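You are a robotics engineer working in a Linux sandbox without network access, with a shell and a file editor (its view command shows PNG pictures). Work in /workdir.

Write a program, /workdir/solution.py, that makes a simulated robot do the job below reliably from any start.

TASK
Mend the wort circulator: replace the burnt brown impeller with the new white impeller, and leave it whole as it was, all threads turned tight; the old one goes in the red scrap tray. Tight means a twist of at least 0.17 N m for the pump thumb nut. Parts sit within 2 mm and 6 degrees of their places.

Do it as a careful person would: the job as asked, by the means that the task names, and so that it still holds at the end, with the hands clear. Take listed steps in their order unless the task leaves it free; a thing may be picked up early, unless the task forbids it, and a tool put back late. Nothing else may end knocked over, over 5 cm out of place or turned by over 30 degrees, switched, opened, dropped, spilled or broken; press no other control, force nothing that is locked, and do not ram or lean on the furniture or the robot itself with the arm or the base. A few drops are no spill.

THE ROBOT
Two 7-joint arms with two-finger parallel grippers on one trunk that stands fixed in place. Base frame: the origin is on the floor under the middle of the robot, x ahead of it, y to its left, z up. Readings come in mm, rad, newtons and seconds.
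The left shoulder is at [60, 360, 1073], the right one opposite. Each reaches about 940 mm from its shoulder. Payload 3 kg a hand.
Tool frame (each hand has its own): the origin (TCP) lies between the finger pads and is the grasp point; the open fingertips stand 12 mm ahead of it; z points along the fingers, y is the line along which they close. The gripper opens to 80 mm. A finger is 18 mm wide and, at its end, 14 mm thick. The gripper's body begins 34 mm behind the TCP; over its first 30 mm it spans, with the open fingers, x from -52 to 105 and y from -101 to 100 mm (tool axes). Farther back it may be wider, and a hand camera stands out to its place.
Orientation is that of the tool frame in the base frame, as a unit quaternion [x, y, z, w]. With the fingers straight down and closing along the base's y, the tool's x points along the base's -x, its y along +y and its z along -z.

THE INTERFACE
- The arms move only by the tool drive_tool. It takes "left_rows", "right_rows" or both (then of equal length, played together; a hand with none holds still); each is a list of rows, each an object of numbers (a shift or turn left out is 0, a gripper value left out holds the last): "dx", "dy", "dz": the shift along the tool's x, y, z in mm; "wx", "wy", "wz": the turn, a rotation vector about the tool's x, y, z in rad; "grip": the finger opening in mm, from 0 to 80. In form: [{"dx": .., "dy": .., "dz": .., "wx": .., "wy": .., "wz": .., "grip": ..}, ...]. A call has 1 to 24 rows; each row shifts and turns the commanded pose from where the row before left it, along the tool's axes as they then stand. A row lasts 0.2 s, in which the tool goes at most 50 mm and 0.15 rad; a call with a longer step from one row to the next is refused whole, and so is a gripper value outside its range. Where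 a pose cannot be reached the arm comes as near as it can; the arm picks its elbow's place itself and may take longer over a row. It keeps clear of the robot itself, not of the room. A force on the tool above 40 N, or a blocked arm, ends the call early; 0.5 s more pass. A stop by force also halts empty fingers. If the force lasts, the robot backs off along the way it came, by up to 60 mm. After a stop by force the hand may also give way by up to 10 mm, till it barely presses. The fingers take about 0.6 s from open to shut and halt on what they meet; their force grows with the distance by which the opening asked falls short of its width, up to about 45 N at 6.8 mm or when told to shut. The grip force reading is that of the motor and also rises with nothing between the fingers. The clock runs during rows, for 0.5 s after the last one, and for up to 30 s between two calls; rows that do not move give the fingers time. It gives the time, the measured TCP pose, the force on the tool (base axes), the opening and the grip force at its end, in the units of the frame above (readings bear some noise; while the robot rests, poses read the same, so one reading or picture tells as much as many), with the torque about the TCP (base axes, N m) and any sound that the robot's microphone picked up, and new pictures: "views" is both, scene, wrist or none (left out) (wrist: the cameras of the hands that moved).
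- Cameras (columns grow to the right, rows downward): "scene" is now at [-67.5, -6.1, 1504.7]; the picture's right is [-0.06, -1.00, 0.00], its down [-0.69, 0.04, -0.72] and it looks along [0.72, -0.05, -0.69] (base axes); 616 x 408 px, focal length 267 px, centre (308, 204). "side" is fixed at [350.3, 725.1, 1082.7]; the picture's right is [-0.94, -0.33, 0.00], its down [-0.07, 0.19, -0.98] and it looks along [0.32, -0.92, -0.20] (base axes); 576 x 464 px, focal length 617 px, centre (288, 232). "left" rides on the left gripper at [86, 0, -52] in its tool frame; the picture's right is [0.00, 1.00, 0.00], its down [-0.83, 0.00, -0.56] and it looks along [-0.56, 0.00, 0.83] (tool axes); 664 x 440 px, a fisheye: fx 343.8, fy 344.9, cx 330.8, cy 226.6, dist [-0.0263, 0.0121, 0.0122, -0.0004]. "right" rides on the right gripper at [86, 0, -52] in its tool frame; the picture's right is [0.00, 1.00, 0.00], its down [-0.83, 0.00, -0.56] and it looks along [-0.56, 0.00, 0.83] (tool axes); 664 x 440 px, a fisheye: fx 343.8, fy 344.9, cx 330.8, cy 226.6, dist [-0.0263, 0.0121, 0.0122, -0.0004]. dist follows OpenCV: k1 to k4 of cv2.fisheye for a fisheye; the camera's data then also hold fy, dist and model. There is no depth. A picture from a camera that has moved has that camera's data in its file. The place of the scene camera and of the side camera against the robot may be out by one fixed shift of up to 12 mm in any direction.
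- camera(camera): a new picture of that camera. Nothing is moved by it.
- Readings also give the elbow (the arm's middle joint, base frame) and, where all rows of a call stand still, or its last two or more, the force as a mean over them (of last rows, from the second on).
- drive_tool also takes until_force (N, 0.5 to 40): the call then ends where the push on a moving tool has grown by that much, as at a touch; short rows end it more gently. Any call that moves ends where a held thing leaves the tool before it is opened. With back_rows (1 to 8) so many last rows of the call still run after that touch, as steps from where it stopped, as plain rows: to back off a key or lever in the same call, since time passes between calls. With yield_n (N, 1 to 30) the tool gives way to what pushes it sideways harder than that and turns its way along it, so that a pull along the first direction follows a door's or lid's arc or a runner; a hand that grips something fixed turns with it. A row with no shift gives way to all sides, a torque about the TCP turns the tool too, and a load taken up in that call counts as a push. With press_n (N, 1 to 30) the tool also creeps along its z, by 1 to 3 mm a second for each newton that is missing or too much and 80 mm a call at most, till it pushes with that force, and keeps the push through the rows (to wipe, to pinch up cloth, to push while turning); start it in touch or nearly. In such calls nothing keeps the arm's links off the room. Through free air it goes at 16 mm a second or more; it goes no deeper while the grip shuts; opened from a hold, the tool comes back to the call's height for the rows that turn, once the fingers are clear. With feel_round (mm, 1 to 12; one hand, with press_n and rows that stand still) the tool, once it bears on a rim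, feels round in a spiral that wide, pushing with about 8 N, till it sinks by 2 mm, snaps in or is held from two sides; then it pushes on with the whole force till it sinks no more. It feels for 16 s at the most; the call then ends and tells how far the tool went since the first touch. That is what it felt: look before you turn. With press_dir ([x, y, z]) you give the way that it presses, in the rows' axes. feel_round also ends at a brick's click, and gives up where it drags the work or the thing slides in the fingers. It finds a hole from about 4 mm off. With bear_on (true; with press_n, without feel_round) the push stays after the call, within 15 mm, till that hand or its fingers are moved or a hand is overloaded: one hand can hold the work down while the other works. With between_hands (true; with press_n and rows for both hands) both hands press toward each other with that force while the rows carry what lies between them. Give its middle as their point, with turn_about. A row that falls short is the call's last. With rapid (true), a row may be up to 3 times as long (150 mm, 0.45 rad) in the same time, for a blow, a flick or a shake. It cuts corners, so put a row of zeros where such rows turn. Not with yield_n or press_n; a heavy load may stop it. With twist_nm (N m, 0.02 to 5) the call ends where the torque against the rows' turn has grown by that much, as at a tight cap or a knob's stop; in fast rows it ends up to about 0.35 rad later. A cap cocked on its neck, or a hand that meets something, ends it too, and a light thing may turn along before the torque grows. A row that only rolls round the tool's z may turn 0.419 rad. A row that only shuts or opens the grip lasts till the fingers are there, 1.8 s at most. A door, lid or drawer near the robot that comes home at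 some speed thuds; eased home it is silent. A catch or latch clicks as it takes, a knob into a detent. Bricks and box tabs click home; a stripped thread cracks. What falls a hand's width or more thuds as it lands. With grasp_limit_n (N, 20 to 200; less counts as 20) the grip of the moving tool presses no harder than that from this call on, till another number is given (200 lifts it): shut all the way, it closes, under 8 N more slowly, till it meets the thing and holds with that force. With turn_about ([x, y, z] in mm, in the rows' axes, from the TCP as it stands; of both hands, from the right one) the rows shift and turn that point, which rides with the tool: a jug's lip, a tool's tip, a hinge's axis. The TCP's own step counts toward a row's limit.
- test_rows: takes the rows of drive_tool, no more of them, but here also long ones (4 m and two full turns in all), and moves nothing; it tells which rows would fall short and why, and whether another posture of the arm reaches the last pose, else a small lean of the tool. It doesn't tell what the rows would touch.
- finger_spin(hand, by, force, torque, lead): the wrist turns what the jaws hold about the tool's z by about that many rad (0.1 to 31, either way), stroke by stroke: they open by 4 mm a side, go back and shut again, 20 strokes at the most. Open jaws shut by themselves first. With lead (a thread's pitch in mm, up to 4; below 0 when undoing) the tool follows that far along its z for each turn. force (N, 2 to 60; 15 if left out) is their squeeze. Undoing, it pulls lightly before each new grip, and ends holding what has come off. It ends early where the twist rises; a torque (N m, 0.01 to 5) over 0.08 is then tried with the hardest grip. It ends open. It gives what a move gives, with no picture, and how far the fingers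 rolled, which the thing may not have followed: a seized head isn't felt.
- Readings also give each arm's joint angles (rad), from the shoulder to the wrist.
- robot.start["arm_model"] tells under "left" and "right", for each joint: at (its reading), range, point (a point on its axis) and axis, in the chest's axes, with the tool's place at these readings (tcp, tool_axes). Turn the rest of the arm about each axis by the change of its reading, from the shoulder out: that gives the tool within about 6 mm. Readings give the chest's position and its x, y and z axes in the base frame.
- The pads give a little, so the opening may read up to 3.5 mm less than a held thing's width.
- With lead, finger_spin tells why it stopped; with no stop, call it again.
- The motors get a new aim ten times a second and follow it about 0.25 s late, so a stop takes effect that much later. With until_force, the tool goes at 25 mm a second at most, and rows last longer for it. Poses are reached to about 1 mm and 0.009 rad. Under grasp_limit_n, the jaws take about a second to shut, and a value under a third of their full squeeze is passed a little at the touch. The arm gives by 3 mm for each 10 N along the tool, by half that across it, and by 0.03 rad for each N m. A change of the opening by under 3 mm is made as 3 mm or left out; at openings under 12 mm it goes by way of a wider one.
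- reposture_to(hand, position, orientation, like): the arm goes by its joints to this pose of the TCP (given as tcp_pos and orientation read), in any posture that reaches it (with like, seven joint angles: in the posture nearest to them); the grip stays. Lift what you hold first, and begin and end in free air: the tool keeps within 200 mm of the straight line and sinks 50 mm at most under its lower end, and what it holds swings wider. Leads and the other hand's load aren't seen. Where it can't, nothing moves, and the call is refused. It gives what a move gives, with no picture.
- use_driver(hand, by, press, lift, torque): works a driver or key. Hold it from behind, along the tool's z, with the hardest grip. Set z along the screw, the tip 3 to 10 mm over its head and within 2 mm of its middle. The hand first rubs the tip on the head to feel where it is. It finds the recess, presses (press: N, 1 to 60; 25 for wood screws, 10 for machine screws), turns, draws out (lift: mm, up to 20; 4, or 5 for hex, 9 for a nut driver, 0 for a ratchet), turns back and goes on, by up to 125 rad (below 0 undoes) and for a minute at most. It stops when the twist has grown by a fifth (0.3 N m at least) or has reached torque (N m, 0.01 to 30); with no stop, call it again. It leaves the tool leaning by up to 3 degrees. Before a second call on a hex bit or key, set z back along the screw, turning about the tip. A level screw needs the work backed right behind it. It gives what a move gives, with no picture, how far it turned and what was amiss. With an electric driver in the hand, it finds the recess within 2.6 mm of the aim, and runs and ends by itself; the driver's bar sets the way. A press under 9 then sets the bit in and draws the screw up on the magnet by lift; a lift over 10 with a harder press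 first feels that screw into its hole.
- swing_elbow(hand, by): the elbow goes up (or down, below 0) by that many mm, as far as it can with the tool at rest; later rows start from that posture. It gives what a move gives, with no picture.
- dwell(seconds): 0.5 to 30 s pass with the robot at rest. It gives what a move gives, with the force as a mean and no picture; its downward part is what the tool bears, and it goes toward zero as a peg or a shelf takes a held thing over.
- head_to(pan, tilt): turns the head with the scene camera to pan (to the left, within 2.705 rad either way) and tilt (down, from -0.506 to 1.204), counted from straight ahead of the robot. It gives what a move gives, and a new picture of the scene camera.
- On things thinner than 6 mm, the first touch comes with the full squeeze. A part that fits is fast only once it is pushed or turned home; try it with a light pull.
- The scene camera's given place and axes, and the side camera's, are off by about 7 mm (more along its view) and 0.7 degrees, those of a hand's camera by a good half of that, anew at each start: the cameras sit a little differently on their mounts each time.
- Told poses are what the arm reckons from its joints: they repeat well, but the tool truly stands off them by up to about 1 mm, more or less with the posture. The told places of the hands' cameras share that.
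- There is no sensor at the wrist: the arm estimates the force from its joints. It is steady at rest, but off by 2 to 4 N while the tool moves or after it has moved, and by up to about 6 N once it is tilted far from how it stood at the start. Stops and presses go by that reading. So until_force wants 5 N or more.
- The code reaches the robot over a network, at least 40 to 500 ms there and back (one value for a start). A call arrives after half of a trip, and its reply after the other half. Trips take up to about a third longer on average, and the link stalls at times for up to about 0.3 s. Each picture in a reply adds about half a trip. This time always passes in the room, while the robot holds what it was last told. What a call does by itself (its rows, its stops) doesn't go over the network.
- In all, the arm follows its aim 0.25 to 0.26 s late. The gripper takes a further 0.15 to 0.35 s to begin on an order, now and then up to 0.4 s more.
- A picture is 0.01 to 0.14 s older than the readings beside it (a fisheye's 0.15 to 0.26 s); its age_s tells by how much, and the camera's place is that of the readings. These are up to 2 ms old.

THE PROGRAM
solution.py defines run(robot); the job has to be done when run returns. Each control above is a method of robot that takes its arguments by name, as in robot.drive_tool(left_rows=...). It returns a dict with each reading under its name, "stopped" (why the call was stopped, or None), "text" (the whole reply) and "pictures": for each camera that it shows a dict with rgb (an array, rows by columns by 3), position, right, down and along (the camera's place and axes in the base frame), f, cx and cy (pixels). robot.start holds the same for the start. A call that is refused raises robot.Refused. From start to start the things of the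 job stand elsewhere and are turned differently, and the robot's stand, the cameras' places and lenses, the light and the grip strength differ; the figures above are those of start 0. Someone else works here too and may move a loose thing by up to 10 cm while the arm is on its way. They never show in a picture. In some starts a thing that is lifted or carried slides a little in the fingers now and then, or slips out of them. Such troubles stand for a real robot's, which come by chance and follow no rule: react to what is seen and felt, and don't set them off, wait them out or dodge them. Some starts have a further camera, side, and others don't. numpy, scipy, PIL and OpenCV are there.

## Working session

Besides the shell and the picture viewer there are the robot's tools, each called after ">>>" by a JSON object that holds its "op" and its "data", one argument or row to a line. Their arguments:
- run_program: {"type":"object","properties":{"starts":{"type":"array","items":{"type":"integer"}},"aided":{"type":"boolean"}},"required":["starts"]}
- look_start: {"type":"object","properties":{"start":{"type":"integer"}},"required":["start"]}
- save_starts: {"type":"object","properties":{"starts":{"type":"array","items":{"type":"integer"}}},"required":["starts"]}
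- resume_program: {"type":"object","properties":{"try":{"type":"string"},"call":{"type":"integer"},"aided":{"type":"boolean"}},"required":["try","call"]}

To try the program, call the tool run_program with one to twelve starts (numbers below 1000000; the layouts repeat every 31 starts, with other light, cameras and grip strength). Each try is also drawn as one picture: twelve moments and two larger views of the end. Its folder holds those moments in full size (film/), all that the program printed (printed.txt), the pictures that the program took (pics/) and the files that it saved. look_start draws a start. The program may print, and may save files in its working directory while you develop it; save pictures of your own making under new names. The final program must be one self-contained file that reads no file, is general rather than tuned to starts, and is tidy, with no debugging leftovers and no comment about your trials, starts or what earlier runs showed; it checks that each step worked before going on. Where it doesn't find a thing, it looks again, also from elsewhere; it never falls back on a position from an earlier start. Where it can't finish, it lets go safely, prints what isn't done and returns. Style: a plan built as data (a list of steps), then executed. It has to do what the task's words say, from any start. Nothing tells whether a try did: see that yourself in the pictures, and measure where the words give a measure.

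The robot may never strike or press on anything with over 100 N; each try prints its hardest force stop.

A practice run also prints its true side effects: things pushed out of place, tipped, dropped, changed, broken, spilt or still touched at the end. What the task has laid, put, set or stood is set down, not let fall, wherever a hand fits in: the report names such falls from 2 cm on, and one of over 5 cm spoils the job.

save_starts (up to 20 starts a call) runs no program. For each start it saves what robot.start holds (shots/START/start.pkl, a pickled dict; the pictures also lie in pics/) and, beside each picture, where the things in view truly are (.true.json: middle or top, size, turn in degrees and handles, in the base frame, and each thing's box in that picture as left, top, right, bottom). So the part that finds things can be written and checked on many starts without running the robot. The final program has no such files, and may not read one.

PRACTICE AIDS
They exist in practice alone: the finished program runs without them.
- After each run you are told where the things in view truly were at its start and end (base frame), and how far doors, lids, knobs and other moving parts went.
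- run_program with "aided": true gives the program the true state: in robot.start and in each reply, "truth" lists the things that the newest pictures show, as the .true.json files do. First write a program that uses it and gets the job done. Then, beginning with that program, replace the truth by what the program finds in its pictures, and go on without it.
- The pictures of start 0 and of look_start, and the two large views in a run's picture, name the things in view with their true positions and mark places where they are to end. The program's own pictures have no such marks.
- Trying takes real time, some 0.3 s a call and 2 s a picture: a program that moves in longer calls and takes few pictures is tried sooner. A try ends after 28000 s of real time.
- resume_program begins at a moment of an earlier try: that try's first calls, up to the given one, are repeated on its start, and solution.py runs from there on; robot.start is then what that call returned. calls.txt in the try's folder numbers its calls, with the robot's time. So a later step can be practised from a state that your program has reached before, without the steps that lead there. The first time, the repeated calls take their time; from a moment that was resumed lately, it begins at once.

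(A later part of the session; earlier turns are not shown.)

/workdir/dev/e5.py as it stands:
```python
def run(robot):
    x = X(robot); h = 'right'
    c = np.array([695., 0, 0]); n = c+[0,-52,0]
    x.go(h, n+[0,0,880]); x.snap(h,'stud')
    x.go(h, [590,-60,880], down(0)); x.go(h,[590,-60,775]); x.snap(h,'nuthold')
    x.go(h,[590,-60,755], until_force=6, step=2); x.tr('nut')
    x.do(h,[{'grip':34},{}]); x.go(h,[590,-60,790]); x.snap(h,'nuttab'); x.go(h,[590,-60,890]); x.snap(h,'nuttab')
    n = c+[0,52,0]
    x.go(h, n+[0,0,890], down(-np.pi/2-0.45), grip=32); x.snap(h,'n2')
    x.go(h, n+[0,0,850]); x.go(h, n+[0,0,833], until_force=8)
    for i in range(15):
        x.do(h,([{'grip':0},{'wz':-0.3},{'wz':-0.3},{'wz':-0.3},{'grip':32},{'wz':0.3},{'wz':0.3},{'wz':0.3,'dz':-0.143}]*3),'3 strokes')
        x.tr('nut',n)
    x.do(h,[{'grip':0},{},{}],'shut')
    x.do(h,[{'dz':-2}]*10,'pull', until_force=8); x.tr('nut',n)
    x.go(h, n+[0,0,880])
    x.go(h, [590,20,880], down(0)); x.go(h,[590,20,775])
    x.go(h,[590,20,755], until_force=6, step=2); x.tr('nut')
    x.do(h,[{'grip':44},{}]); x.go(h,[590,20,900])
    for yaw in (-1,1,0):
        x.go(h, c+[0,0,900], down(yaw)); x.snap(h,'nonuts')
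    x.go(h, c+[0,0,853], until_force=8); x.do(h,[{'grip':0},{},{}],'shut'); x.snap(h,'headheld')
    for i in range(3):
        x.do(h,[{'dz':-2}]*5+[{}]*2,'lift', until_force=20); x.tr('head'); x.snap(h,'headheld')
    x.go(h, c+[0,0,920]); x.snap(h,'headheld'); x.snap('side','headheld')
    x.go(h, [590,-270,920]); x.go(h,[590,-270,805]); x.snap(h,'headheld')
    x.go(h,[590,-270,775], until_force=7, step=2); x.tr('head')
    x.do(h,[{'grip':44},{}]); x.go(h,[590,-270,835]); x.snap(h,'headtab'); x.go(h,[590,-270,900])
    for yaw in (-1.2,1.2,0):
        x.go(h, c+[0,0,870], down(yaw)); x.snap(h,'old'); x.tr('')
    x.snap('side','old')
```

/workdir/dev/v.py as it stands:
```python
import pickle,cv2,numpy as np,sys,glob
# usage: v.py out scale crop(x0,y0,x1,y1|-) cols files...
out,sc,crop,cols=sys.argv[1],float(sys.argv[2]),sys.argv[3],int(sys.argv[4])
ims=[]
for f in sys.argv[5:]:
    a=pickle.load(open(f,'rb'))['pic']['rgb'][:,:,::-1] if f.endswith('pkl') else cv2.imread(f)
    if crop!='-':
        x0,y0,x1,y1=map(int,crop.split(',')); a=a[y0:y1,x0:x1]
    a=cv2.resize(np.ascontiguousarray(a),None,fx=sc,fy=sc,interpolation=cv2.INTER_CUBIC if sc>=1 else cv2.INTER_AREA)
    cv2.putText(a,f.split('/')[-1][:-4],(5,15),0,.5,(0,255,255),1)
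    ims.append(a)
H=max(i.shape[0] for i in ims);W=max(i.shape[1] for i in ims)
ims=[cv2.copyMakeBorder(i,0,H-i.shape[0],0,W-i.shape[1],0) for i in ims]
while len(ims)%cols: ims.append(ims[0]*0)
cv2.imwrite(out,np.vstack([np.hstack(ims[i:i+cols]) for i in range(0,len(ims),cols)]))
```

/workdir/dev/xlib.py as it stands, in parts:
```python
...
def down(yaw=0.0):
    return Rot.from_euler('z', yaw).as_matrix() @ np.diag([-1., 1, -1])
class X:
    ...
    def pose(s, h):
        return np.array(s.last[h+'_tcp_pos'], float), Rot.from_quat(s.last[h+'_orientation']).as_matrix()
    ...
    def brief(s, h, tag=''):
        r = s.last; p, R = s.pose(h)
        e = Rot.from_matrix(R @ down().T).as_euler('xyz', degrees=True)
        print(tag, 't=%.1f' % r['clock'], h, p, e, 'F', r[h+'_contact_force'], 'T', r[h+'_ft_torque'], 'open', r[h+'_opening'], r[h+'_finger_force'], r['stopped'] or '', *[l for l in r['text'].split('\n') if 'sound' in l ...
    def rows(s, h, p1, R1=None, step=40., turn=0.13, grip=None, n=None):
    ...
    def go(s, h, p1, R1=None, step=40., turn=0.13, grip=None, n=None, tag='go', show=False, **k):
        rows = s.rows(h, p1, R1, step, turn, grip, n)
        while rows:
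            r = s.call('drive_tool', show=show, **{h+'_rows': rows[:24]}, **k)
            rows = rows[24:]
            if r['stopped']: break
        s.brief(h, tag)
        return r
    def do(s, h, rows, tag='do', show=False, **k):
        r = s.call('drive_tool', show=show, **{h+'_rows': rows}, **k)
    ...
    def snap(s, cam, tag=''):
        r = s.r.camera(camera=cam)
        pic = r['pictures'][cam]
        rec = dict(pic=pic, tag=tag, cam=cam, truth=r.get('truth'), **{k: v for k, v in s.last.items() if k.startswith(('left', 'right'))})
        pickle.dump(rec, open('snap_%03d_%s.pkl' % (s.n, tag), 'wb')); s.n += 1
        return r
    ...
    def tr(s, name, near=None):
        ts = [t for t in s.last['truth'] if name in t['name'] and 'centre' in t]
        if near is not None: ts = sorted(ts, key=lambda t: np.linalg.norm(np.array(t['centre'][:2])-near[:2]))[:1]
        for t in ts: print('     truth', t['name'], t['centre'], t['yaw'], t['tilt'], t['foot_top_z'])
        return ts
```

>>> {"op": "resume_program", "data": {
  "try": "006_start0",
  "call": 45,
  "aided": true
}}

```text
start 0: the program ran to its end; ended at 363 s after 71 calls; force stops 1, the hardest at 40 N; side effects: none; picture: runs/007_start0/film.png
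truly, at the start (base frame, mm): white impeller middle [676.0, -152.0, 773.0], turned 129.0 degrees; steel pump head middle [681.0, 0.0, 837.0], turned -90.0 degrees; pump thumb nut middle [695.0, 52.0, 825.0], turned -90.0 degrees; pump thumb nut middle [695.0, -52.0, 825.0], turned -90.0 degrees; red scrap tray top [658.0, 152.0, 749.0], turned -3.0 degrees; red scrap tray middle [658.0, 152.0, 760.0], turned -3.0 degrees
truly, at the end (base frame, mm): white impeller middle [676.0, -152.0, 773.0], turned 129.0 degrees; steel pump head middle [680.0, 1.0, 837.0], turned -90.0 degrees; pump thumb nut middle [695.0, 52.0, 829.0], turned -131.0 degrees; pump thumb nut middle [591.0, -61.0, 753.0], turned -108.0 degrees; red scrap tray top [658.0, 152.0, 749.0], turned -3.0 degrees; red scrap tray middle [658.0, 152.0, 760.0], turned -3.0 degrees; leaflet middle [893.0, -235.0, 878.0], turned -93.0 degrees; washer carton middle [905.0, 215.0, 756.0], turned -82.0 degrees; cleaning powder tub middle [980.0, 145.0, 782.0], turned -90.0 degrees; clamp carton middle [890.0, 300.0, 760.0], turned -96.0 degrees; seal pot middle [990.0, 230.0, 767.0], turned -90.0 degrees; grease tin middle [975.0, 310.0, 762.0], turned -90.0 degrees
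0, -152.0, 773.0] 129.0 0 [745.0, 801.0]
     truth steel pump head [680.0, 1.0, 837.0] -90.0 0 [811.0, 863.0]
     truth pump thumb nut [695.0, 52.0, 829.0] -131.0 0 [821.0, 837.0]
     truth pump thumb nut [591.0, -61.0, 753.0] -108.0 0 [745.0, 761.0]
     truth red scrap tray [658.0, 152.0, 760.0] -3.0 0 [745.0, 775.0]
     truth leaflet [893.0, -235.0, 878.0] -93.0 0 [745.0, 1010.0]
     truth washer carton [905.0, 215.0, 756.0] -82.0 0 [745.0, 767.0]
     truth cleaning powder tub [980.0, 145.0, 782.0] -90.0 0 [745.0, 820.0]
     truth clamp carton [890.0, 300.0, 760.0] -96.0 0 [745.0, 775.0]
     truth seal pot [990.0, 230.0, 767.0] -90.0 0 [745.0, 790.0]
     truth grease tin [975.0, 310.0, 762.0] -90.0 0 [745.0, 779.0]
go t=359.9 right [694.8   0.1 870.1] [ 0.03 -0.16 68.9 ] F [0.5, -4.8, -1.3] T [0.56, -0.1, 0.0] open 44.5 0.1 
     truth white impeller [676.0, -152.0, 773.0] 129.0 0 [745.0, 801.0]
     truth steel pump head [680.0, 1.0, 837.0] -90.0 0 [811.0, 863.0]
     truth pump thumb nut [695.0, 52.0, 829.0] -131.0 0 [821.0, 837.0]
     truth pump thumb nut [591.0, -61.0, 753.0] -108.0 0 [745.0, 761.0]
     truth red scrap tray [658.0, 152.0, 760.0] -3.0 0 [745.0, 775.0]
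     truth leaflet [893.0, -235.0, 878.0] -93.0 0 [745.0, 1010.0]
     truth washer carton [905.0, 215.0, 756.0] -82.0 0 [745.0, 767.0]
     truth cleaning powder tub [980.0, 145.0, 782.0] -90.0 0 [745.0, 820.0]
     truth clamp carton [890.0, 300.0, 760.0] -96.0 0 [745.0, 775.0]
     truth seal pot [990.0, 230.0, 767.0] -90.0 0 [745.0, 790.0]
     truth grease tin [975.0, 310.0, 762.0] -90.0 0 [745.0, 779.0]
go t=362.7 right [695.1   0.9 870. ] [-0.23 -0.23 -0.11] F [-1.6, -1.2, -0.2] T [0.17, -0.4, -0.02] open 44.5 0.1 
     truth white impeller [676.0, -152.0, 773.0] 129.0 0 [745.0, 801.0]
     truth steel pump head [680.0, 1.0, 837.0] -90.0 0 [811.0, 863.0]
     truth pump thumb nut [695.0, 52.0, 829.0] -131.0 0 [821.0, 837.0]
     truth pump thumb nut [591.0, -61.0, 753.0] -108.0 0 [745.0, 761.0]
     truth red scrap tray [658.0, 152.0, 760.0] -3.0 0 [745.0, 775.0]
     truth leaflet [893.0, -235.0, 878.0] -93.0 0 [745.0, 1010.0]
     truth washer carton [905.0, 215.0, 756.0] -82.0 0 [745.0, 767.0]
     truth cleaning powder tub [980.0, 145.0, 782.0] -90.0 0 [745.0, 820.0]
     truth clamp carton [890.0, 300.0, 760.0] -96.0 0 [745.0, 775.0]
     truth seal pot [990.0, 230.0, 767.0] -90.0 0 [745.0, 790.0]
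     truth grease tin [975.0, 310.0, 762.0] -90.0 0 [745.0, 779.0]
```

```bash
cd /workdir; grep -v '^3 str' $(ls -d runs/*/ | tail -1)printed.txt | cut -c1-140 | head -50
```

```text
go t=161.7 right [695.3 -52.8 879.7] [ 0.13  0.19 66.9 ] F [-1.2, -1.9, -1.7] T [0.4, -0.25, -0.04] open 23.0 45.2 
go t=164.3 right [590.  -61.1 880. ] [0.   0.34 0.46] F [-0.3, -1.9, -2.5] T [0.4, -0.09, 0.09] open 22.8 45.0 
go t=165.5 right [590.4 -61.  774.4] [ 0.11 -0.23  0.11] F [0.0, -2.4, -0.3] T [0.35, -0.2, 0.26] open 22.8 45.2 
go t=168.0 right [591.2 -61.  760.7] [ 0.11 -0.23  0.11] F [-1.5, -1.1, -1.2] T [0.28, -0.33, 0.18] open 22.8 45.1 stopped in row 9 (right h
     truth pump thumb nut [695.0, 52.0, 825.0] -90.0 0 [817.0, 833.0]
     truth pump thumb nut [591.0, -61.0, 753.0] -108.0 0 [745.0, 761.0]
do t=169.6 right [590.7 -61.1 760.7] [ 0.11 -0.23  0.11] F [-1.4, -0.2, 0.6] T [0.2, -0.21, 0.13] open 33.8 0.1 
go t=170.4 right [588.8 -60.1 789.5] [-0.   -0.23  0.11] F [-1.0, -0.6, -1.6] T [0.21, -0.18, -0.08] open 33.8 0.1 
go t=171.9 right [589.3 -59.4 890.2] [-0.   -0.23  0.11] F [-1.5, -2.0, -2.5] T [0.43, -0.22, 0.14] open 33.8 0.1 
go t=176.9 right [691.8  48.6 889.3] [  -0.29   -0.22 -112.27] F [-1.1, -1.6, -1.2] T [0.2, -0.04, 0.06] open 33.8 0.0 
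go t=178.8 right [690.7  49.2 849.6] [  -0.13   -0.19 -112.43] F [-1.3, -2.8, -1.5] T [0.48, -0.4, 0.14] open 33.8 0.1 
go t=180.1 right [690.5  49.7 832.6] [  -0.29   -0.22 -112.43] F [-0.9, -2.2, 1.1] T [0.37, -0.09, 0.27] open 33.8 0.0 
     truth pump thumb nut [695.0, 52.0, 825.0] 3.0 0 [817.0, 833.0]
     truth pump thumb nut [695.0, 52.0, 825.0] 94.0 0 [817.0, 833.0]
     truth pump thumb nut [695.0, 52.0, 826.0] -173.0 0 [818.0, 834.0]
     truth pump thumb nut [695.0, 52.0, 826.0] -95.0 0 [818.0, 834.0]
     truth pump thumb nut [695.0, 52.0, 826.0] -1.0 0 [818.0, 834.0]
     truth pump thumb nut [695.0, 52.0, 827.0] 104.0 0 [819.0, 835.0]
     truth pump thumb nut [695.0, 52.0, 827.0] -154.0 0 [819.0, 835.0]
     truth pump thumb nut [695.0, 52.0, 827.0] -55.0 0 [819.0, 835.0]
     truth pump thumb nut [695.0, 52.0, 827.0] 31.0 0 [819.0, 835.0]
     truth pump thumb nut [695.0, 52.0, 828.0] 116.0 0 [820.0, 836.0]
     truth pump thumb nut [695.0, 52.0, 828.0] -145.0 0 [820.0, 836.0]
     truth pump thumb nut [695.0, 52.0, 828.0] -63.0 0 [820.0, 836.0]
     truth pump thumb nut [695.0, 52.0, 828.0] 29.0 0 [820.0, 836.0]
     truth pump thumb nut [695.0, 52.0, 829.0] 155.0 0 [821.0, 837.0]
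     truth pump thumb nut [695.0, 52.0, 829.0] -109.0 0 [821.0, 837.0]
shut t=308.9 right [694.1  47.2 837. ] [   0.29   -0.19 -112.43] F [6.9, -2.5, -0.8] T [0.02, -0.4, 0.06] open 23.0 45.3 
pull t=310.2 right [694.1  47.2 837. ] [   0.22   -0.29 -112.43] F [-1.5, -0.5, -0.6] T [0.05, -0.31, 0.09] open 23.0 44.8 stopped in row 4 
     truth pump thumb nut [695.0, 52.0, 829.0] -114.0 0 [821.0, 837.0]
go t=311.2 right [694.4  49.7 863.2] [   0.29   -0.19 -112.59] F [0.6, -3.5, -1.0] T [0.45, 0.07, 0.11] open 0.0 30.3 stopped in row 2 (righ
go t=315.0 right [589.4  19.7 880.4] [ 0.23 -0.12  0.34] F [-0.1, -0.5, -1.3] T [0.15, -0.07, 0.02] open 0.0 30.4 
go t=316.2 right [589.6  19.9 775.8] [ 0.23 -0.11  0.11] F [-0.9, -1.3, -0.6] T [0.15, -0.11, 0.07] open 0.0 30.8 
go t=318.8 right [589.8  19.7 756.6] [ 0.11 -0.11  0.11] F [-1.6, -1.6, 1.9] T [0.25, -0.24, 0.19] open 0.0 30.1 
     truth pump thumb nut [695.0, 52.0, 829.0] -127.0 0 [821.0, 837.0]
     truth pump thumb nut [591.0, -61.0, 753.0] -108.0 0 [745.0, 761.0]
do t=320.2 right [589.5  20.6 756.7] [0.   0.   0.11] F [-0.4, 0.3, 4.2] T [0.04, 0.03, -0.03] open 44.0 0.1 
go t=321.6 right [589.2  19.3 900.8] [ 0.11 -0.11  0.11] F [-2.4, -2.6, -1.1] T [0.43, -0.32, 0.03] open 44.0 0.1 
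go t=324.0 right [694.5  -0.4 900.6] [  0.2    0.11 -57.39] F [-1.5, -2.3, -2.0] T [0.34, -0.13, 0.02] open 44.0 0.0 
go t=327.9 right [695.    0.  900.7] [ 0.1  -0.06 57.39] F [-0.8, -2.8, 0.4] T [0.31, -0.17, -0.06] open 44.0 0.0 
go t=330.3 right [694.6  -0.1 900.8] [-0.11 -0.11 -0.11] F [0.4, -1.4, -0.4] T [0.17, -0.1, 0.08] open 44.0 0.0 
go t=332.9 right [694.6  -0.1 853.4] [-0.11 -0.11  0.11] F [-1.0, -1.8, -0.5] T [0.28, -0.16, 0.12] open 44.0 0.0 
shut t=334.6 right [694.9  -0.9 853.8] [-0.11 -0.23  0.  ] F [-0.2, -5.1, -1.1] T [0.16, 0.03, 0.06] open 27.0 45.4 
lift t=336.7 right [694.8  -0.2 858.4] [-0.8  -0.11  0.  ] F [0.6, -2.2, -17.0] T [-0.51, -0.07, -0.16] open 27.0 45.1 
     truth steel pump head [681.0, 1.0, 842.0] -89.0 1 [815.0, 869.0]
lift t=338.9 right [693.5   1.3 860.7] [-1.83  0.11 -0.  ] F [3.8, 1.6, -32.8] T [-0.5, -0.06, -0.14] open 27.0 44.7 
     truth steel pump head [680.0, 2.0, 843.0] -90.0 3 [813.0, 873.0]
lift t=340.3 right [693.7   0.8 865.4] [-1.72 -0.23  0.12] F [0.0, -3.1, -3.5] T [0.15, -0.18, 0.18] open 26.8 44.9 stopped in row 4 (right 
     truth steel pump head [680.0, 1.0, 840.0] -90.0 2 [811.0, 869.0]
go t=341.5 right [693.8   0.5 918.4] [-1.72  0.    0.23] F [-1.0, -2.3, -0.2] T [0.27, -0.21, 0.06] open 0.0 34.9 stopped in row 2 (right ha
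```

```bash
cd /workdir; sed -n 44,58p runs/007_start0/calls.txt; python3 - <<'E'
s=open('dev/xlib.py').read()
s=s.replace("""        s.brief(h, tag)
        return r
    def do""","""        if not r['stopped'] and not k and np.linalg.norm(s.pose(h)[0]-p1) > 1.2 and tag != 'redo':
            s.brief(h, 'off'); Rw = s.cmd[h][1]; s.cmd[h] = s.pose(h)
            return s.go(h, p1, Rw, tag='redo')
        s.brief(h, tag)
        return r
    def do""")
s=s.replace("r['stopped'] or ''","(r['stopped'] or '')[:150]")
open('dev/xlib.py','w').write(s)
s=open('dev/e5.py').read()
a=s.index("    x.go(h, n+[0,0,880]); x.snap(h,'stud')"); b=s.index("    n = c+[0,52,0]")
s=s[:a]+s[b:]
s=s.replace("down(-np.pi/2-0.45)","down(np.pi/2-0.45)")
s=s.replace("x.do(h,[{'dz':-2}]*10,'pull', until_force=8); x.tr('nut',n)","r=x.do(h,[{'dz':-2}]*10,'pull', until_force=8); x.tr('nut',n)\n    if r['stopped']: return")
s=s.replace("x.snap(h,'old'); x.tr('')","x.snap(h,'old'); x.tr('impeller')")
open('dev/e5.py','w').write(s)
E
cat dev/xlib.py dev/e5.py > solution.py
```

```text
44 160.7 s drive_tool
45 160.8 s camera
46 161.7 s drive_tool
47 161.8 s camera
48 164.3 s drive_tool
49 165.5 s drive_tool
50 165.6 s camera
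51 168.0 s drive_tool
52 169.6 s drive_tool
53 170.4 s drive_tool
54 170.5 s camera
55 171.9 s drive_tool
56 172.0 s camera
57 176.9 s drive_tool
58 177.0 s camera
```

>>> {"op": "resume_program", "data": {
  "try": "007_start0",
  "call": 56,
  "aided": true
}}

```text
start 0: the program ran to its end; ended at 360 s after 62 calls; force stops 0; side effects: none; picture: runs/008_start0/film.png
truly, at the start (base frame, mm): white impeller middle [676.0, -152.0, 773.0], turned 129.0 degrees; steel pump head middle [681.0, 0.0, 837.0], turned -90.0 degrees; pump thumb nut middle [695.0, 52.0, 825.0], turned -90.0 degrees; pump thumb nut middle [695.0, -52.0, 825.0], turned -90.0 degrees; red scrap tray top [658.0, 152.0, 749.0], turned -3.0 degrees; red scrap tray middle [658.0, 152.0, 760.0], turned -3.0 degrees
truly, at the end (base frame, mm): white impeller middle [676.0, -152.0, 773.0], turned 129.0 degrees; steel pump head middle [577.0, -271.0, 771.0], turned -89.0 degrees; pump thumb nut middle [591.0, 20.0, 753.0], turned 14.0 degrees; pump thumb nut middle [591.0, -61.0, 753.0], turned -115.0 degrees; burnt brown impeller middle [695.0, 0.0, 809.0], turned -90.0 degrees; red scrap tray top [658.0, 152.0, 749.0], turned -3.0 degrees; red scrap tray middle [658.0, 152.0, 760.0], turned -3.0 degrees; leaflet middle [893.0, -235.0, 878.0], turned -93.0 degrees; washer carton middle [905.0, 215.0, 756.0], turned -82.0 degrees; cleaning powder tub middle [980.0, 145.0, 782.0], turned -90.0 degrees; clamp carton middle [890.0, 300.0, 760.0], turned -96.0 degrees; seal pot middle [990.0, 230.0, 767.0], turned -90.0 degrees; grease tin middle [975.0, 310.0, 762.0], turned -90.0 degrees
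[694.5   0.5 863.7] [-0.23  0.11 -0.  ] F [-0.5, -1.7, -4.3] T [0.17, -0.07, -0.16] open 27.0 45.1 
     truth steel pump head [681.0, 0.0, 847.0] -89.0 0 [821.0, 873.0]
lift t=335.7 right [694.5   0.1 873.1] [-0.23  0.11 -0.  ] F [0.3, -1.6, -4.1] T [0.16, -0.01, -0.06] open 27.0 45.4 
     truth steel pump head [681.0, 0.0, 857.0] -89.0 0 [831.0, 883.0]
lift t=337.8 right [694.7   0.5 883.4] [-0.23  0.11 -0.  ] F [0.7, -2.4, -4.1] T [0.32, 0.03, -0.14] open 27.0 44.9 
     truth steel pump head [681.0, 0.0, 867.0] -89.0 0 [841.0, 893.0]
off t=338.9 right [694.4   1.1 920.4] [-0.23  0.    0.  ] F [-0.9, -1.6, -2.5] T [0.26, -0.09, 0.02] open 27.0 45.2 
redo t=339.7 right [695.6  -0.5 920.4] [-0.23  0.11 -0.11] F [-1.0, -2.4, -2.5] T [0.37, -0.13, 0.13] open 27.0 45.3 
go t=342.3 right [ 589.4 -270.7  919.6] [ 0.   -0.23  0.  ] F [-1.5, -0.9, -3.9] T [0.24, -0.18, -0.03] open 27.0 45.1 
go t=343.5 right [ 590.2 -270.4  804.9] [-0.   -0.23  0.11] F [-1.8, -1.9, -2.7] T [0.18, -0.22, 0.11] open 27.0 44.6 
go t=346.6 right [ 590.9 -270.   787.1] [ 0.   -0.11  0.  ] F [-1.5, -1.1, -3.5] T [0.15, -0.26, 0.12] open 27.0 45.1 stopped in row 12 (right hand): the force on the tool changed by as much as was asked; the commanded pose now lies on the row's line, as far along as 
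     truth steel pump head [577.0, -271.0, 771.0] -89.0 0 [745.0, 797.0]
do t=348.0 right [ 590.3 -270.1  787.1] [ 0.   -0.11  0.  ] F [-1.0, -0.6, -1.7] T [0.09, -0.23, 0.14] open 44.0 0.2 
go t=349.0 right [ 589.3 -270.1  835.2] [ 0.   -0.23  0.  ] F [-0.2, -2.2, -3.7] T [0.17, -0.12, -0.11] open 44.0 0.0 
go t=350.2 right [ 589.3 -270.5  899.8] [-0.11 -0.11  0.  ] F [0.2, -0.4, -1.6] T [0.1, -0.04, 0.11] open 44.0 0.0 
go t=352.8 right [694.6  -0.1 870.3] [ -0.35  -0.1  -69.06] F [-1.7, -1.5, 0.3] T [0.17, -0.38, 0.15] open 44.0 0.1 
     truth white impeller [676.0, -152.0, 773.0] 129.0 0 [745.0, 801.0]
     truth burnt brown impeller [695.0, 0.0, 809.0] -90.0 0 [781.0, 837.0]
go t=357.4 right [694.7  -1.  869.8] [ 0.   0.  68.9] F [-1.0, -1.5, -1.3] T [0.18, -0.2, -0.01] open 44.0 0.0 
     truth white impeller [676.0, -152.0, 773.0] 129.0 0 [745.0, 801.0]
     truth burnt brown impeller [695.0, 0.0, 809.0] -90.0 0 [781.0, 837.0]
go t=360.1 right [694.8  -0.5 870. ] [-0.11 -0.   -0.46] F [-1.8, -2.0, -1.5] T [0.31, -0.17, -0.04] open 44.0 0.0 
     truth white impeller [676.0, -152.0, 773.0] 129.0 0 [745.0, 801.0]
     truth burnt brown impeller [695.0, 0.0, 809.0] -90.0 0 [781.0, 837.0]
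```

```bash
cd /workdir; D=$(ls -d runs/*/ | tail -1); grep -v '^3 str' ${D}printed.txt | cut -c1-200 | head -24; ls $D
```

```text
go t=174.6 right [695.3  52.3 890.9] [ 0.12  0.19 64.27] F [-1.4, -1.2, -0.2] T [0.15, -0.24, 0.02] open 31.0 0.0 
go t=175.7 right [695.5  52.6 849.6] [ 0.28  0.23 64.27] F [0.1, -2.4, -1.6] T [0.27, -0.17, 0.28] open 31.0 0.0 
go t=177.0 right [695.1  52.5 832.5] [ 0.12  0.19 64.27] F [-1.1, -1.6, 0.3] T [0.17, -0.08, 0.15] open 31.0 0.1 
     truth pump thumb nut [695.0, 52.0, 825.0] 65.0 0 [817.0, 833.0]
     truth pump thumb nut [695.0, 52.0, 826.0] -140.0 0 [818.0, 834.0]
     truth pump thumb nut [695.0, 52.0, 826.0] 14.0 0 [818.0, 834.0]
     truth pump thumb nut [695.0, 52.0, 827.0] 169.0 0 [819.0, 835.0]
     truth pump thumb nut [695.0, 52.0, 827.0] -37.0 0 [819.0, 835.0]
     truth pump thumb nut [695.0, 52.0, 828.0] 118.0 0 [820.0, 836.0]
     truth pump thumb nut [695.0, 52.0, 828.0] -89.0 0 [820.0, 836.0]
     truth pump thumb nut [695.0, 52.0, 828.0] 67.0 0 [820.0, 836.0]
     truth pump thumb nut [695.0, 52.0, 829.0] -136.0 0 [821.0, 837.0]
     truth pump thumb nut [695.0, 52.0, 829.0] 20.0 0 [821.0, 837.0]
     truth pump thumb nut [695.0, 52.0, 830.0] 176.0 0 [822.0, 838.0]
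     truth pump thumb nut [695.0, 52.0, 830.0] -30.0 0 [822.0, 838.0]
     truth pump thumb nut [695.0, 52.0, 831.0] 126.0 0 [823.0, 839.0]
     truth pump thumb nut [695.0, 52.0, 831.0] -79.0 0 [823.0, 839.0]
     truth pump thumb nut [695.0, 52.0, 831.0] 78.0 0 [823.0, 839.0]
shut t=304.8 right [695.1  52.  836.9] [ 0.26 -0.03 64.42] F [-1.3, -1.9, -1.2] T [0.18, -0.13, -0.09] open 22.5 45.4 
pull t=307.4 right [695.2  51.9 857.1] [ 0.26 -0.03 64.42] F [-1.6, -2.2, -3.9] T [0.39, -0.28, -0.08] open 22.5 44.5 
     truth pump thumb nut [695.0, 52.0, 851.0] 78.0 0 [843.0, 859.0]
off t=308.1 right [695.2  51.8 877.1] [ 0.26 -0.03 64.42] F [0.0, -1.0, -1.0] T [0.16, -0.18, 0.07] open 22.5 44.4 
redo t=309.0 right [694.9  52.6 880.2] [-0.39  0.24 64.42] F [-0.5, -2.0, -3.2] T [0.28, -0.14, -0.15] open 22.5 44.8 
go t=311.4 right [590.1  20.2 880.6] [-0.11  0.23 -0.11] F [0.1, -2.7, -1.9] T [0.44, 0.05, -0.03] open 22.5 45.1 
calls.txt
film
film.png
pics
printed.txt
snap_000_n2.pkl
snap_001_nonuts.pkl
snap_002_nonuts.pkl
snap_003_nonuts.pkl
snap_004_headheld.pkl
snap_005_headheld.pkl
snap_006_headheld.pkl
snap_007_headheld.pkl
snap_008_headheld.pkl
snap_009_headheld.pkl
snap_010_headheld.pkl
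snap_011_headtab.pkl
snap_012_old.pkl
snap_013_old.pkl
snap_014_old.pkl
snap_015_old.pkl
solution.py
```

```bash
cd /workdir; grep -h "stopped in" runs/008_start0/printed.txt | head -1 | cut -c1-100; python3 dev/v.py dev/a.png 1.35 150,60,520,400 4 runs/007_start0/snap_00[0-3]*.pkl runs/008_start0/snap_00[0345789]*.pkl runs/008_start0/snap_01[134]*.pkl
```

```text
go t=346.6 right [ 590.9 -270.   787.1] [ 0.   -0.11  0.  ] F [-1.5, -1.1, -3.5] T [0.15, -0.26, 0.1
```

View /workdir/dev/a.png

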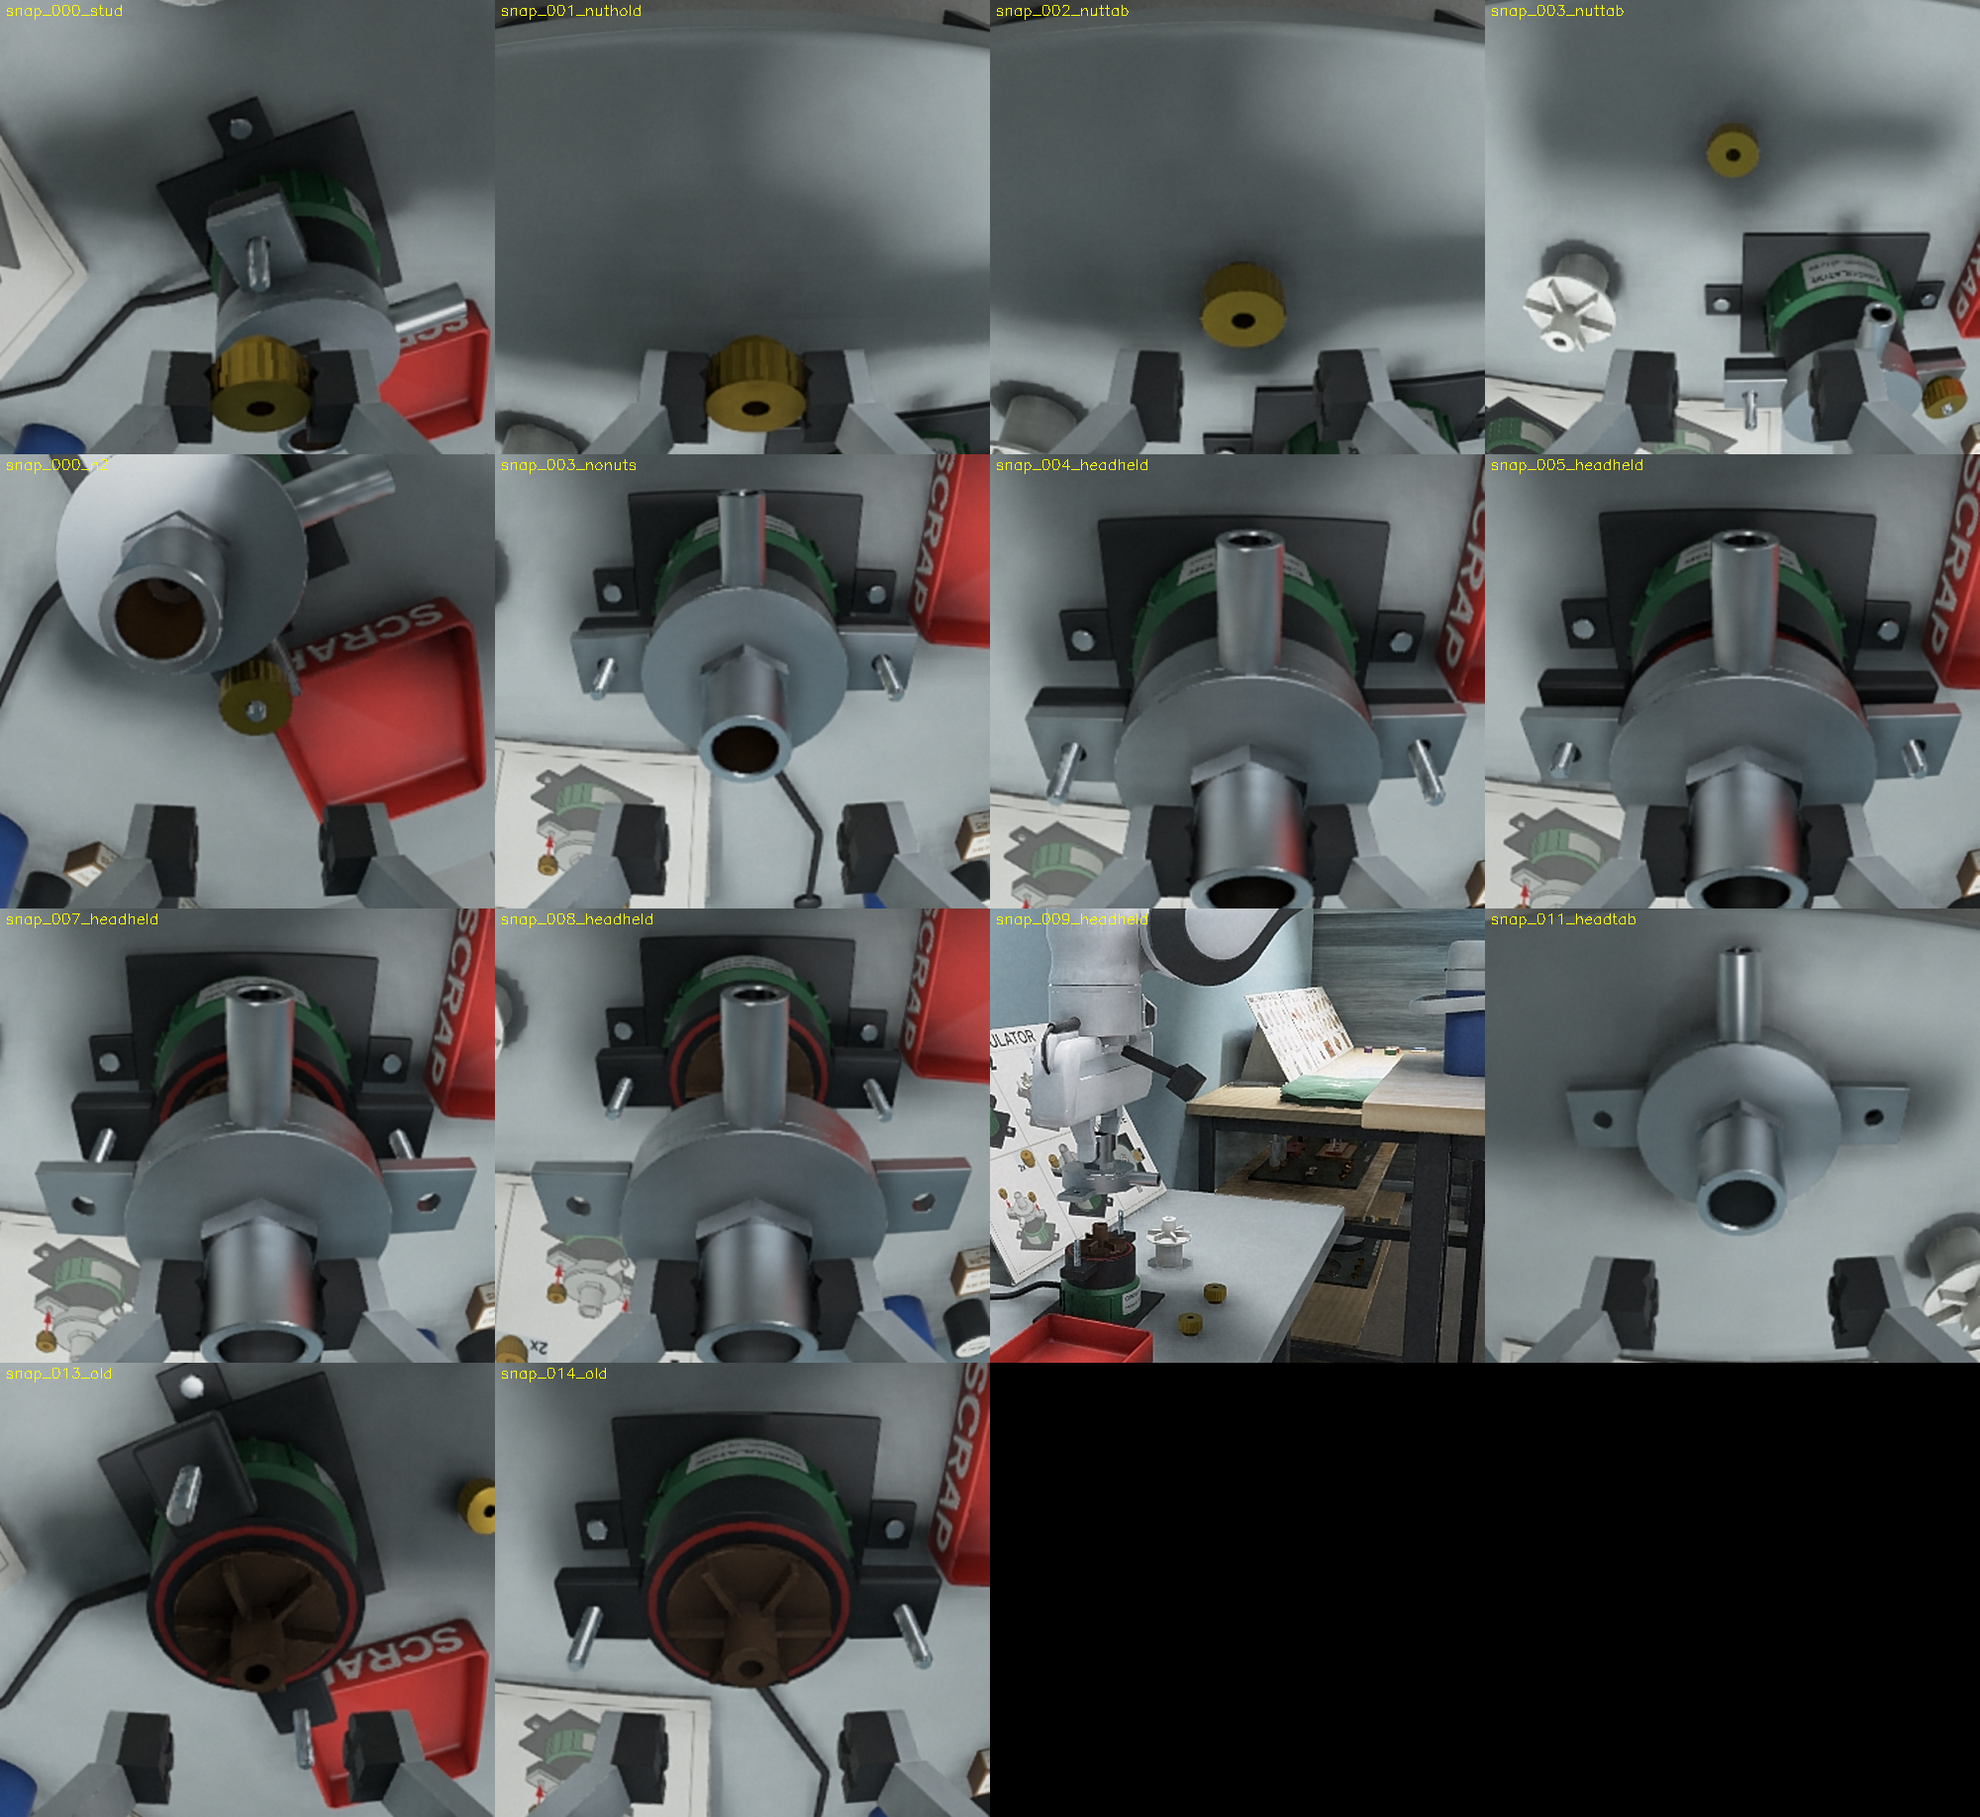

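```bash
cd /workdir; tail -2 runs/008_start0/calls.txt
cat > dev/e6.py <<'E'
def run(robot):
    x = X(robot); h = 'right'
    c = np.array([695., 0, 0])
    x.go(h, c+[0,0,860], down(0), grip=30)
    x.go(h, c+[0,0,838], until_force=8, step=4); x.do(h,[{'grip':0},{},{}],'shut'); x.snap(h,'oldheld')
    for i in range(5):
        r=x.do(h,[{'dz':-2}]*(2 if i<3 else 8)+[{}]*2,'lift', until_force=30); x.tr('brown')
    x.go(h, c+[0,0,910]); x.snap(h,'oldheld')
    x.go(h, [650,140,910]); x.go(h,[650,140,820]); x.snap(h,'oldheld')
    r=x.go(h,[650,140,795], until_force=6, step=2); x.tr('brown'); print(r['stopped'])
    x.do(h,[{'grip':30},{}]); x.go(h,[650,140,850]); x.snap(h,'intray'); x.go(h,[650,140,900])
    for yaw in (-1.2,1.2,0):
        x.go(h, c+[0,0,870], down(yaw)); x.snap(h,'empty')
    x.go(h,[676,-152,870])
    for yaw in (-1.2,1.2,0):
        x.go(h, [676,-152,835], down(yaw)); x.snap(h,'new')
    x.go(h, [676,-152,802], until_force=8, step=4); x.do(h,[{'grip':0},{},{}],'shut'); x.snap(h,'newheld')
    x.go(h, [676,-152,910]); x.snap(h,'newheld'); x.tr('white')
    x.go(h, c+[0,0,910]); x.snap(h,'newheld'); x.snap('side','newheld')
    for dx in (0,1,2,3,4,6):
        x.go(h, c+[dx,0,890]); x.tr('white')
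        r=x.go(h, c+[dx,0,835], until_force=8, step=3, tag='insert %g'%dx); x.tr('white')
        x.go(h, c+[dx,0,890], step=10)
    x.go(h, c+[0,0,890])
    r=x.go(h, c+[0,0,835], until_force=8, step=3, tag='insert'); x.tr('white')
    x.do(h,[{'grip':30},{}]); x.go(h, c+[0,0,870]); x.snap(h,'newin'); x.tr('white')
E
cat dev/xlib.py dev/e6.py > solution.py; sed -i 's/(r\[.stopped.\] or ..)\[:150\]/(r["stopped"] or "")[:30]/' dev/xlib.py;  cat dev/xlib.py dev/e6.py > solution.py
```

```text
117 360.2 s camera
118 360.4 s camera
```

>>> {"op": "resume_program", "data": {
  "try": "008_start0",
  "call": 118,
  "aided": true
}}

```text
start 0: the program ran to its end; ended at 461 s after 66 calls; force stops 0; side effects: wp impeller is still touched; picture: runs/009_start0/film.png
truly, at the start (base frame, mm): white impeller middle [676.0, -152.0, 773.0], turned 129.0 degrees; steel pump head middle [681.0, 0.0, 837.0], turned -90.0 degrees; pump thumb nut middle [695.0, 52.0, 825.0], turned -90.0 degrees; pump thumb nut middle [695.0, -52.0, 825.0], turned -90.0 degrees; red scrap tray top [658.0, 152.0, 749.0], turned -3.0 degrees; red scrap tray middle [658.0, 152.0, 760.0], turned -3.0 degrees
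truly, at the end (base frame, mm): white impeller middle [681.0, -1.0, 841.0], turned 132.0 degrees; steel pump head middle [577.0, -271.0, 771.0], turned -89.0 degrees; pump thumb nut middle [591.0, 20.0, 753.0], turned 14.0 degrees; pump thumb nut middle [591.0, -61.0, 753.0], turned -115.0 degrees; burnt brown impeller middle [650.0, 143.0, 777.0], turned -90.0 degrees; red scrap tray top [658.0, 152.0, 749.0], turned -3.0 degrees; red scrap tray middle [658.0, 152.0, 760.0], turned -3.0 degrees; leaflet middle [893.0, -235.0, 878.0], turned -93.0 degrees; washer carton middle [905.0, 215.0, 756.0], turned -82.0 degrees; cleaning powder tub middle [980.0, 145.0, 782.0], turned -90.0 degrees; clamp carton middle [890.0, 300.0, 760.0], turned -96.0 degrees; seal pot middle [990.0, 230.0, 767.0], turned -90.0 degrees; grease tin middle [975.0, 310.0, 762.0], turned -90.0 degrees
.7 right [696.5   0.  839.2] [ 0.11 -0.    0.23] F [-1.3, -2.4, 0.0] T [0.4, -0.21, 0.3] open 15.2 45.5 stopped in row 19 (right hand)
     truth white impeller [695.0, 0.0, 810.0] 128.0 2 [781.0, 839.0]
go t=438.5 right [697.3  -0.5 890. ] [0.11 0.11 0.23] F [0.1, -2.6, -2.4] T [0.35, 0.01, 0.0] open 15.2 44.8 
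go t=439.3 right [698.9  -0.7 890.1] [0.11 0.11 0.23] F [-0.6, -3.0, -1.9] T [0.25, -0.15, 0.06] open 15.2 45.1 
     truth white impeller [698.0, 0.0, 861.0] 128.0 3 [832.0, 891.0]
insert 3 t=442.9 right [698.2  -0.2 852.3] [-0.11  0.23  0.34] F [-1.3, -1.6, -1.1] T [0.16, -0.22, 0.15] open 15.0 45.3 stopped in row 15 (right hand)
     truth white impeller [696.0, 0.0, 823.0] 127.0 4 [793.0, 854.0]
go t=444.3 right [698.1  -0.3 890. ] [0.   0.34 0.34] F [-0.4, -0.4, -4.4] T [0.07, -0.01, -0.04] open 15.0 44.3 
go t=445.1 right [699.   -0.8 889.4] [0.   0.34 0.34] F [-1.7, 0.0, -4.4] T [0.0, -0.2, 0.03] open 15.0 44.8 
     truth white impeller [697.0, -1.0, 861.0] 127.0 4 [830.0, 891.0]
insert 4 t=448.6 right [698.5   0.  852.9] [-0.11 -0.11  0.34] F [-0.4, -1.5, -1.3] T [0.24, -0.03, 0.2] open 15.0 45.0 stopped in row 15 (right hand)
     truth white impeller [696.0, 0.0, 824.0] 126.0 4 [794.0, 855.0]
go t=450.0 right [699.7  -0.4 890.3] [-0.11 -0.11  0.34] F [-1.0, -1.5, -1.7] T [0.36, -0.27, -0.07] open 15.0 44.6 
go t=450.8 right [701.7  -0.4 890.4] [-0.12 -0.23  0.34] F [0.9, -0.3, -1.0] T [0.07, 0.03, -0.03] open 15.0 44.7 
     truth white impeller [700.0, 0.0, 862.0] 126.0 5 [831.0, 893.0]
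insert 6 t=454.0 right [701.2  -0.5 859.6] [-0.11 -0.11  0.34] F [-0.5, -3.2, -0.7] T [0.36, -0.05, 0.23] open 15.0 44.9 stopped in row 13 (right hand)
     truth white impeller [698.0, 0.0, 831.0] 124.0 8 [798.0, 863.0]
go t=455.4 right [701.2  -0.4 889.9] [-0.11 -0.11  0.34] F [-0.6, -1.0, -2.6] T [0.14, -0.12, -0.07] open 15.0 44.9 
go t=456.2 right [695.5  -0.1 890.1] [-0.12 -0.23  0.34] F [0.1, -1.4, -2.5] T [0.21, -0.08, 0.11] open 15.0 44.9 
insert t=458.7 right [696.1   0.1 872.4] [-0.12 -0.23  0.34] F [0.7, -2.1, -0.8] T [0.21, -0.02, 0.04] open 15.0 44.9 stopped in row 9 (right hand):
     truth white impeller [693.0, 0.0, 844.0] 124.0 8 [811.0, 876.0]
do t=460.1 right [696.    0.1 872.3] [-0.12 -0.23  0.34] F [0.6, -1.9, -0.6] T [0.21, 0.0, 0.03] open 30.0 0.1 
go t=460.9 right [694.7   0.3 869.9] [-0.12 -0.23  0.34] F [-0.4, -1.9, -1.0] T [0.31, -0.21, 0.23] open 30.0 0.1 
     truth white impeller [681.0, 0.0, 841.0] 132.0 11 [807.0, 876.0]
```

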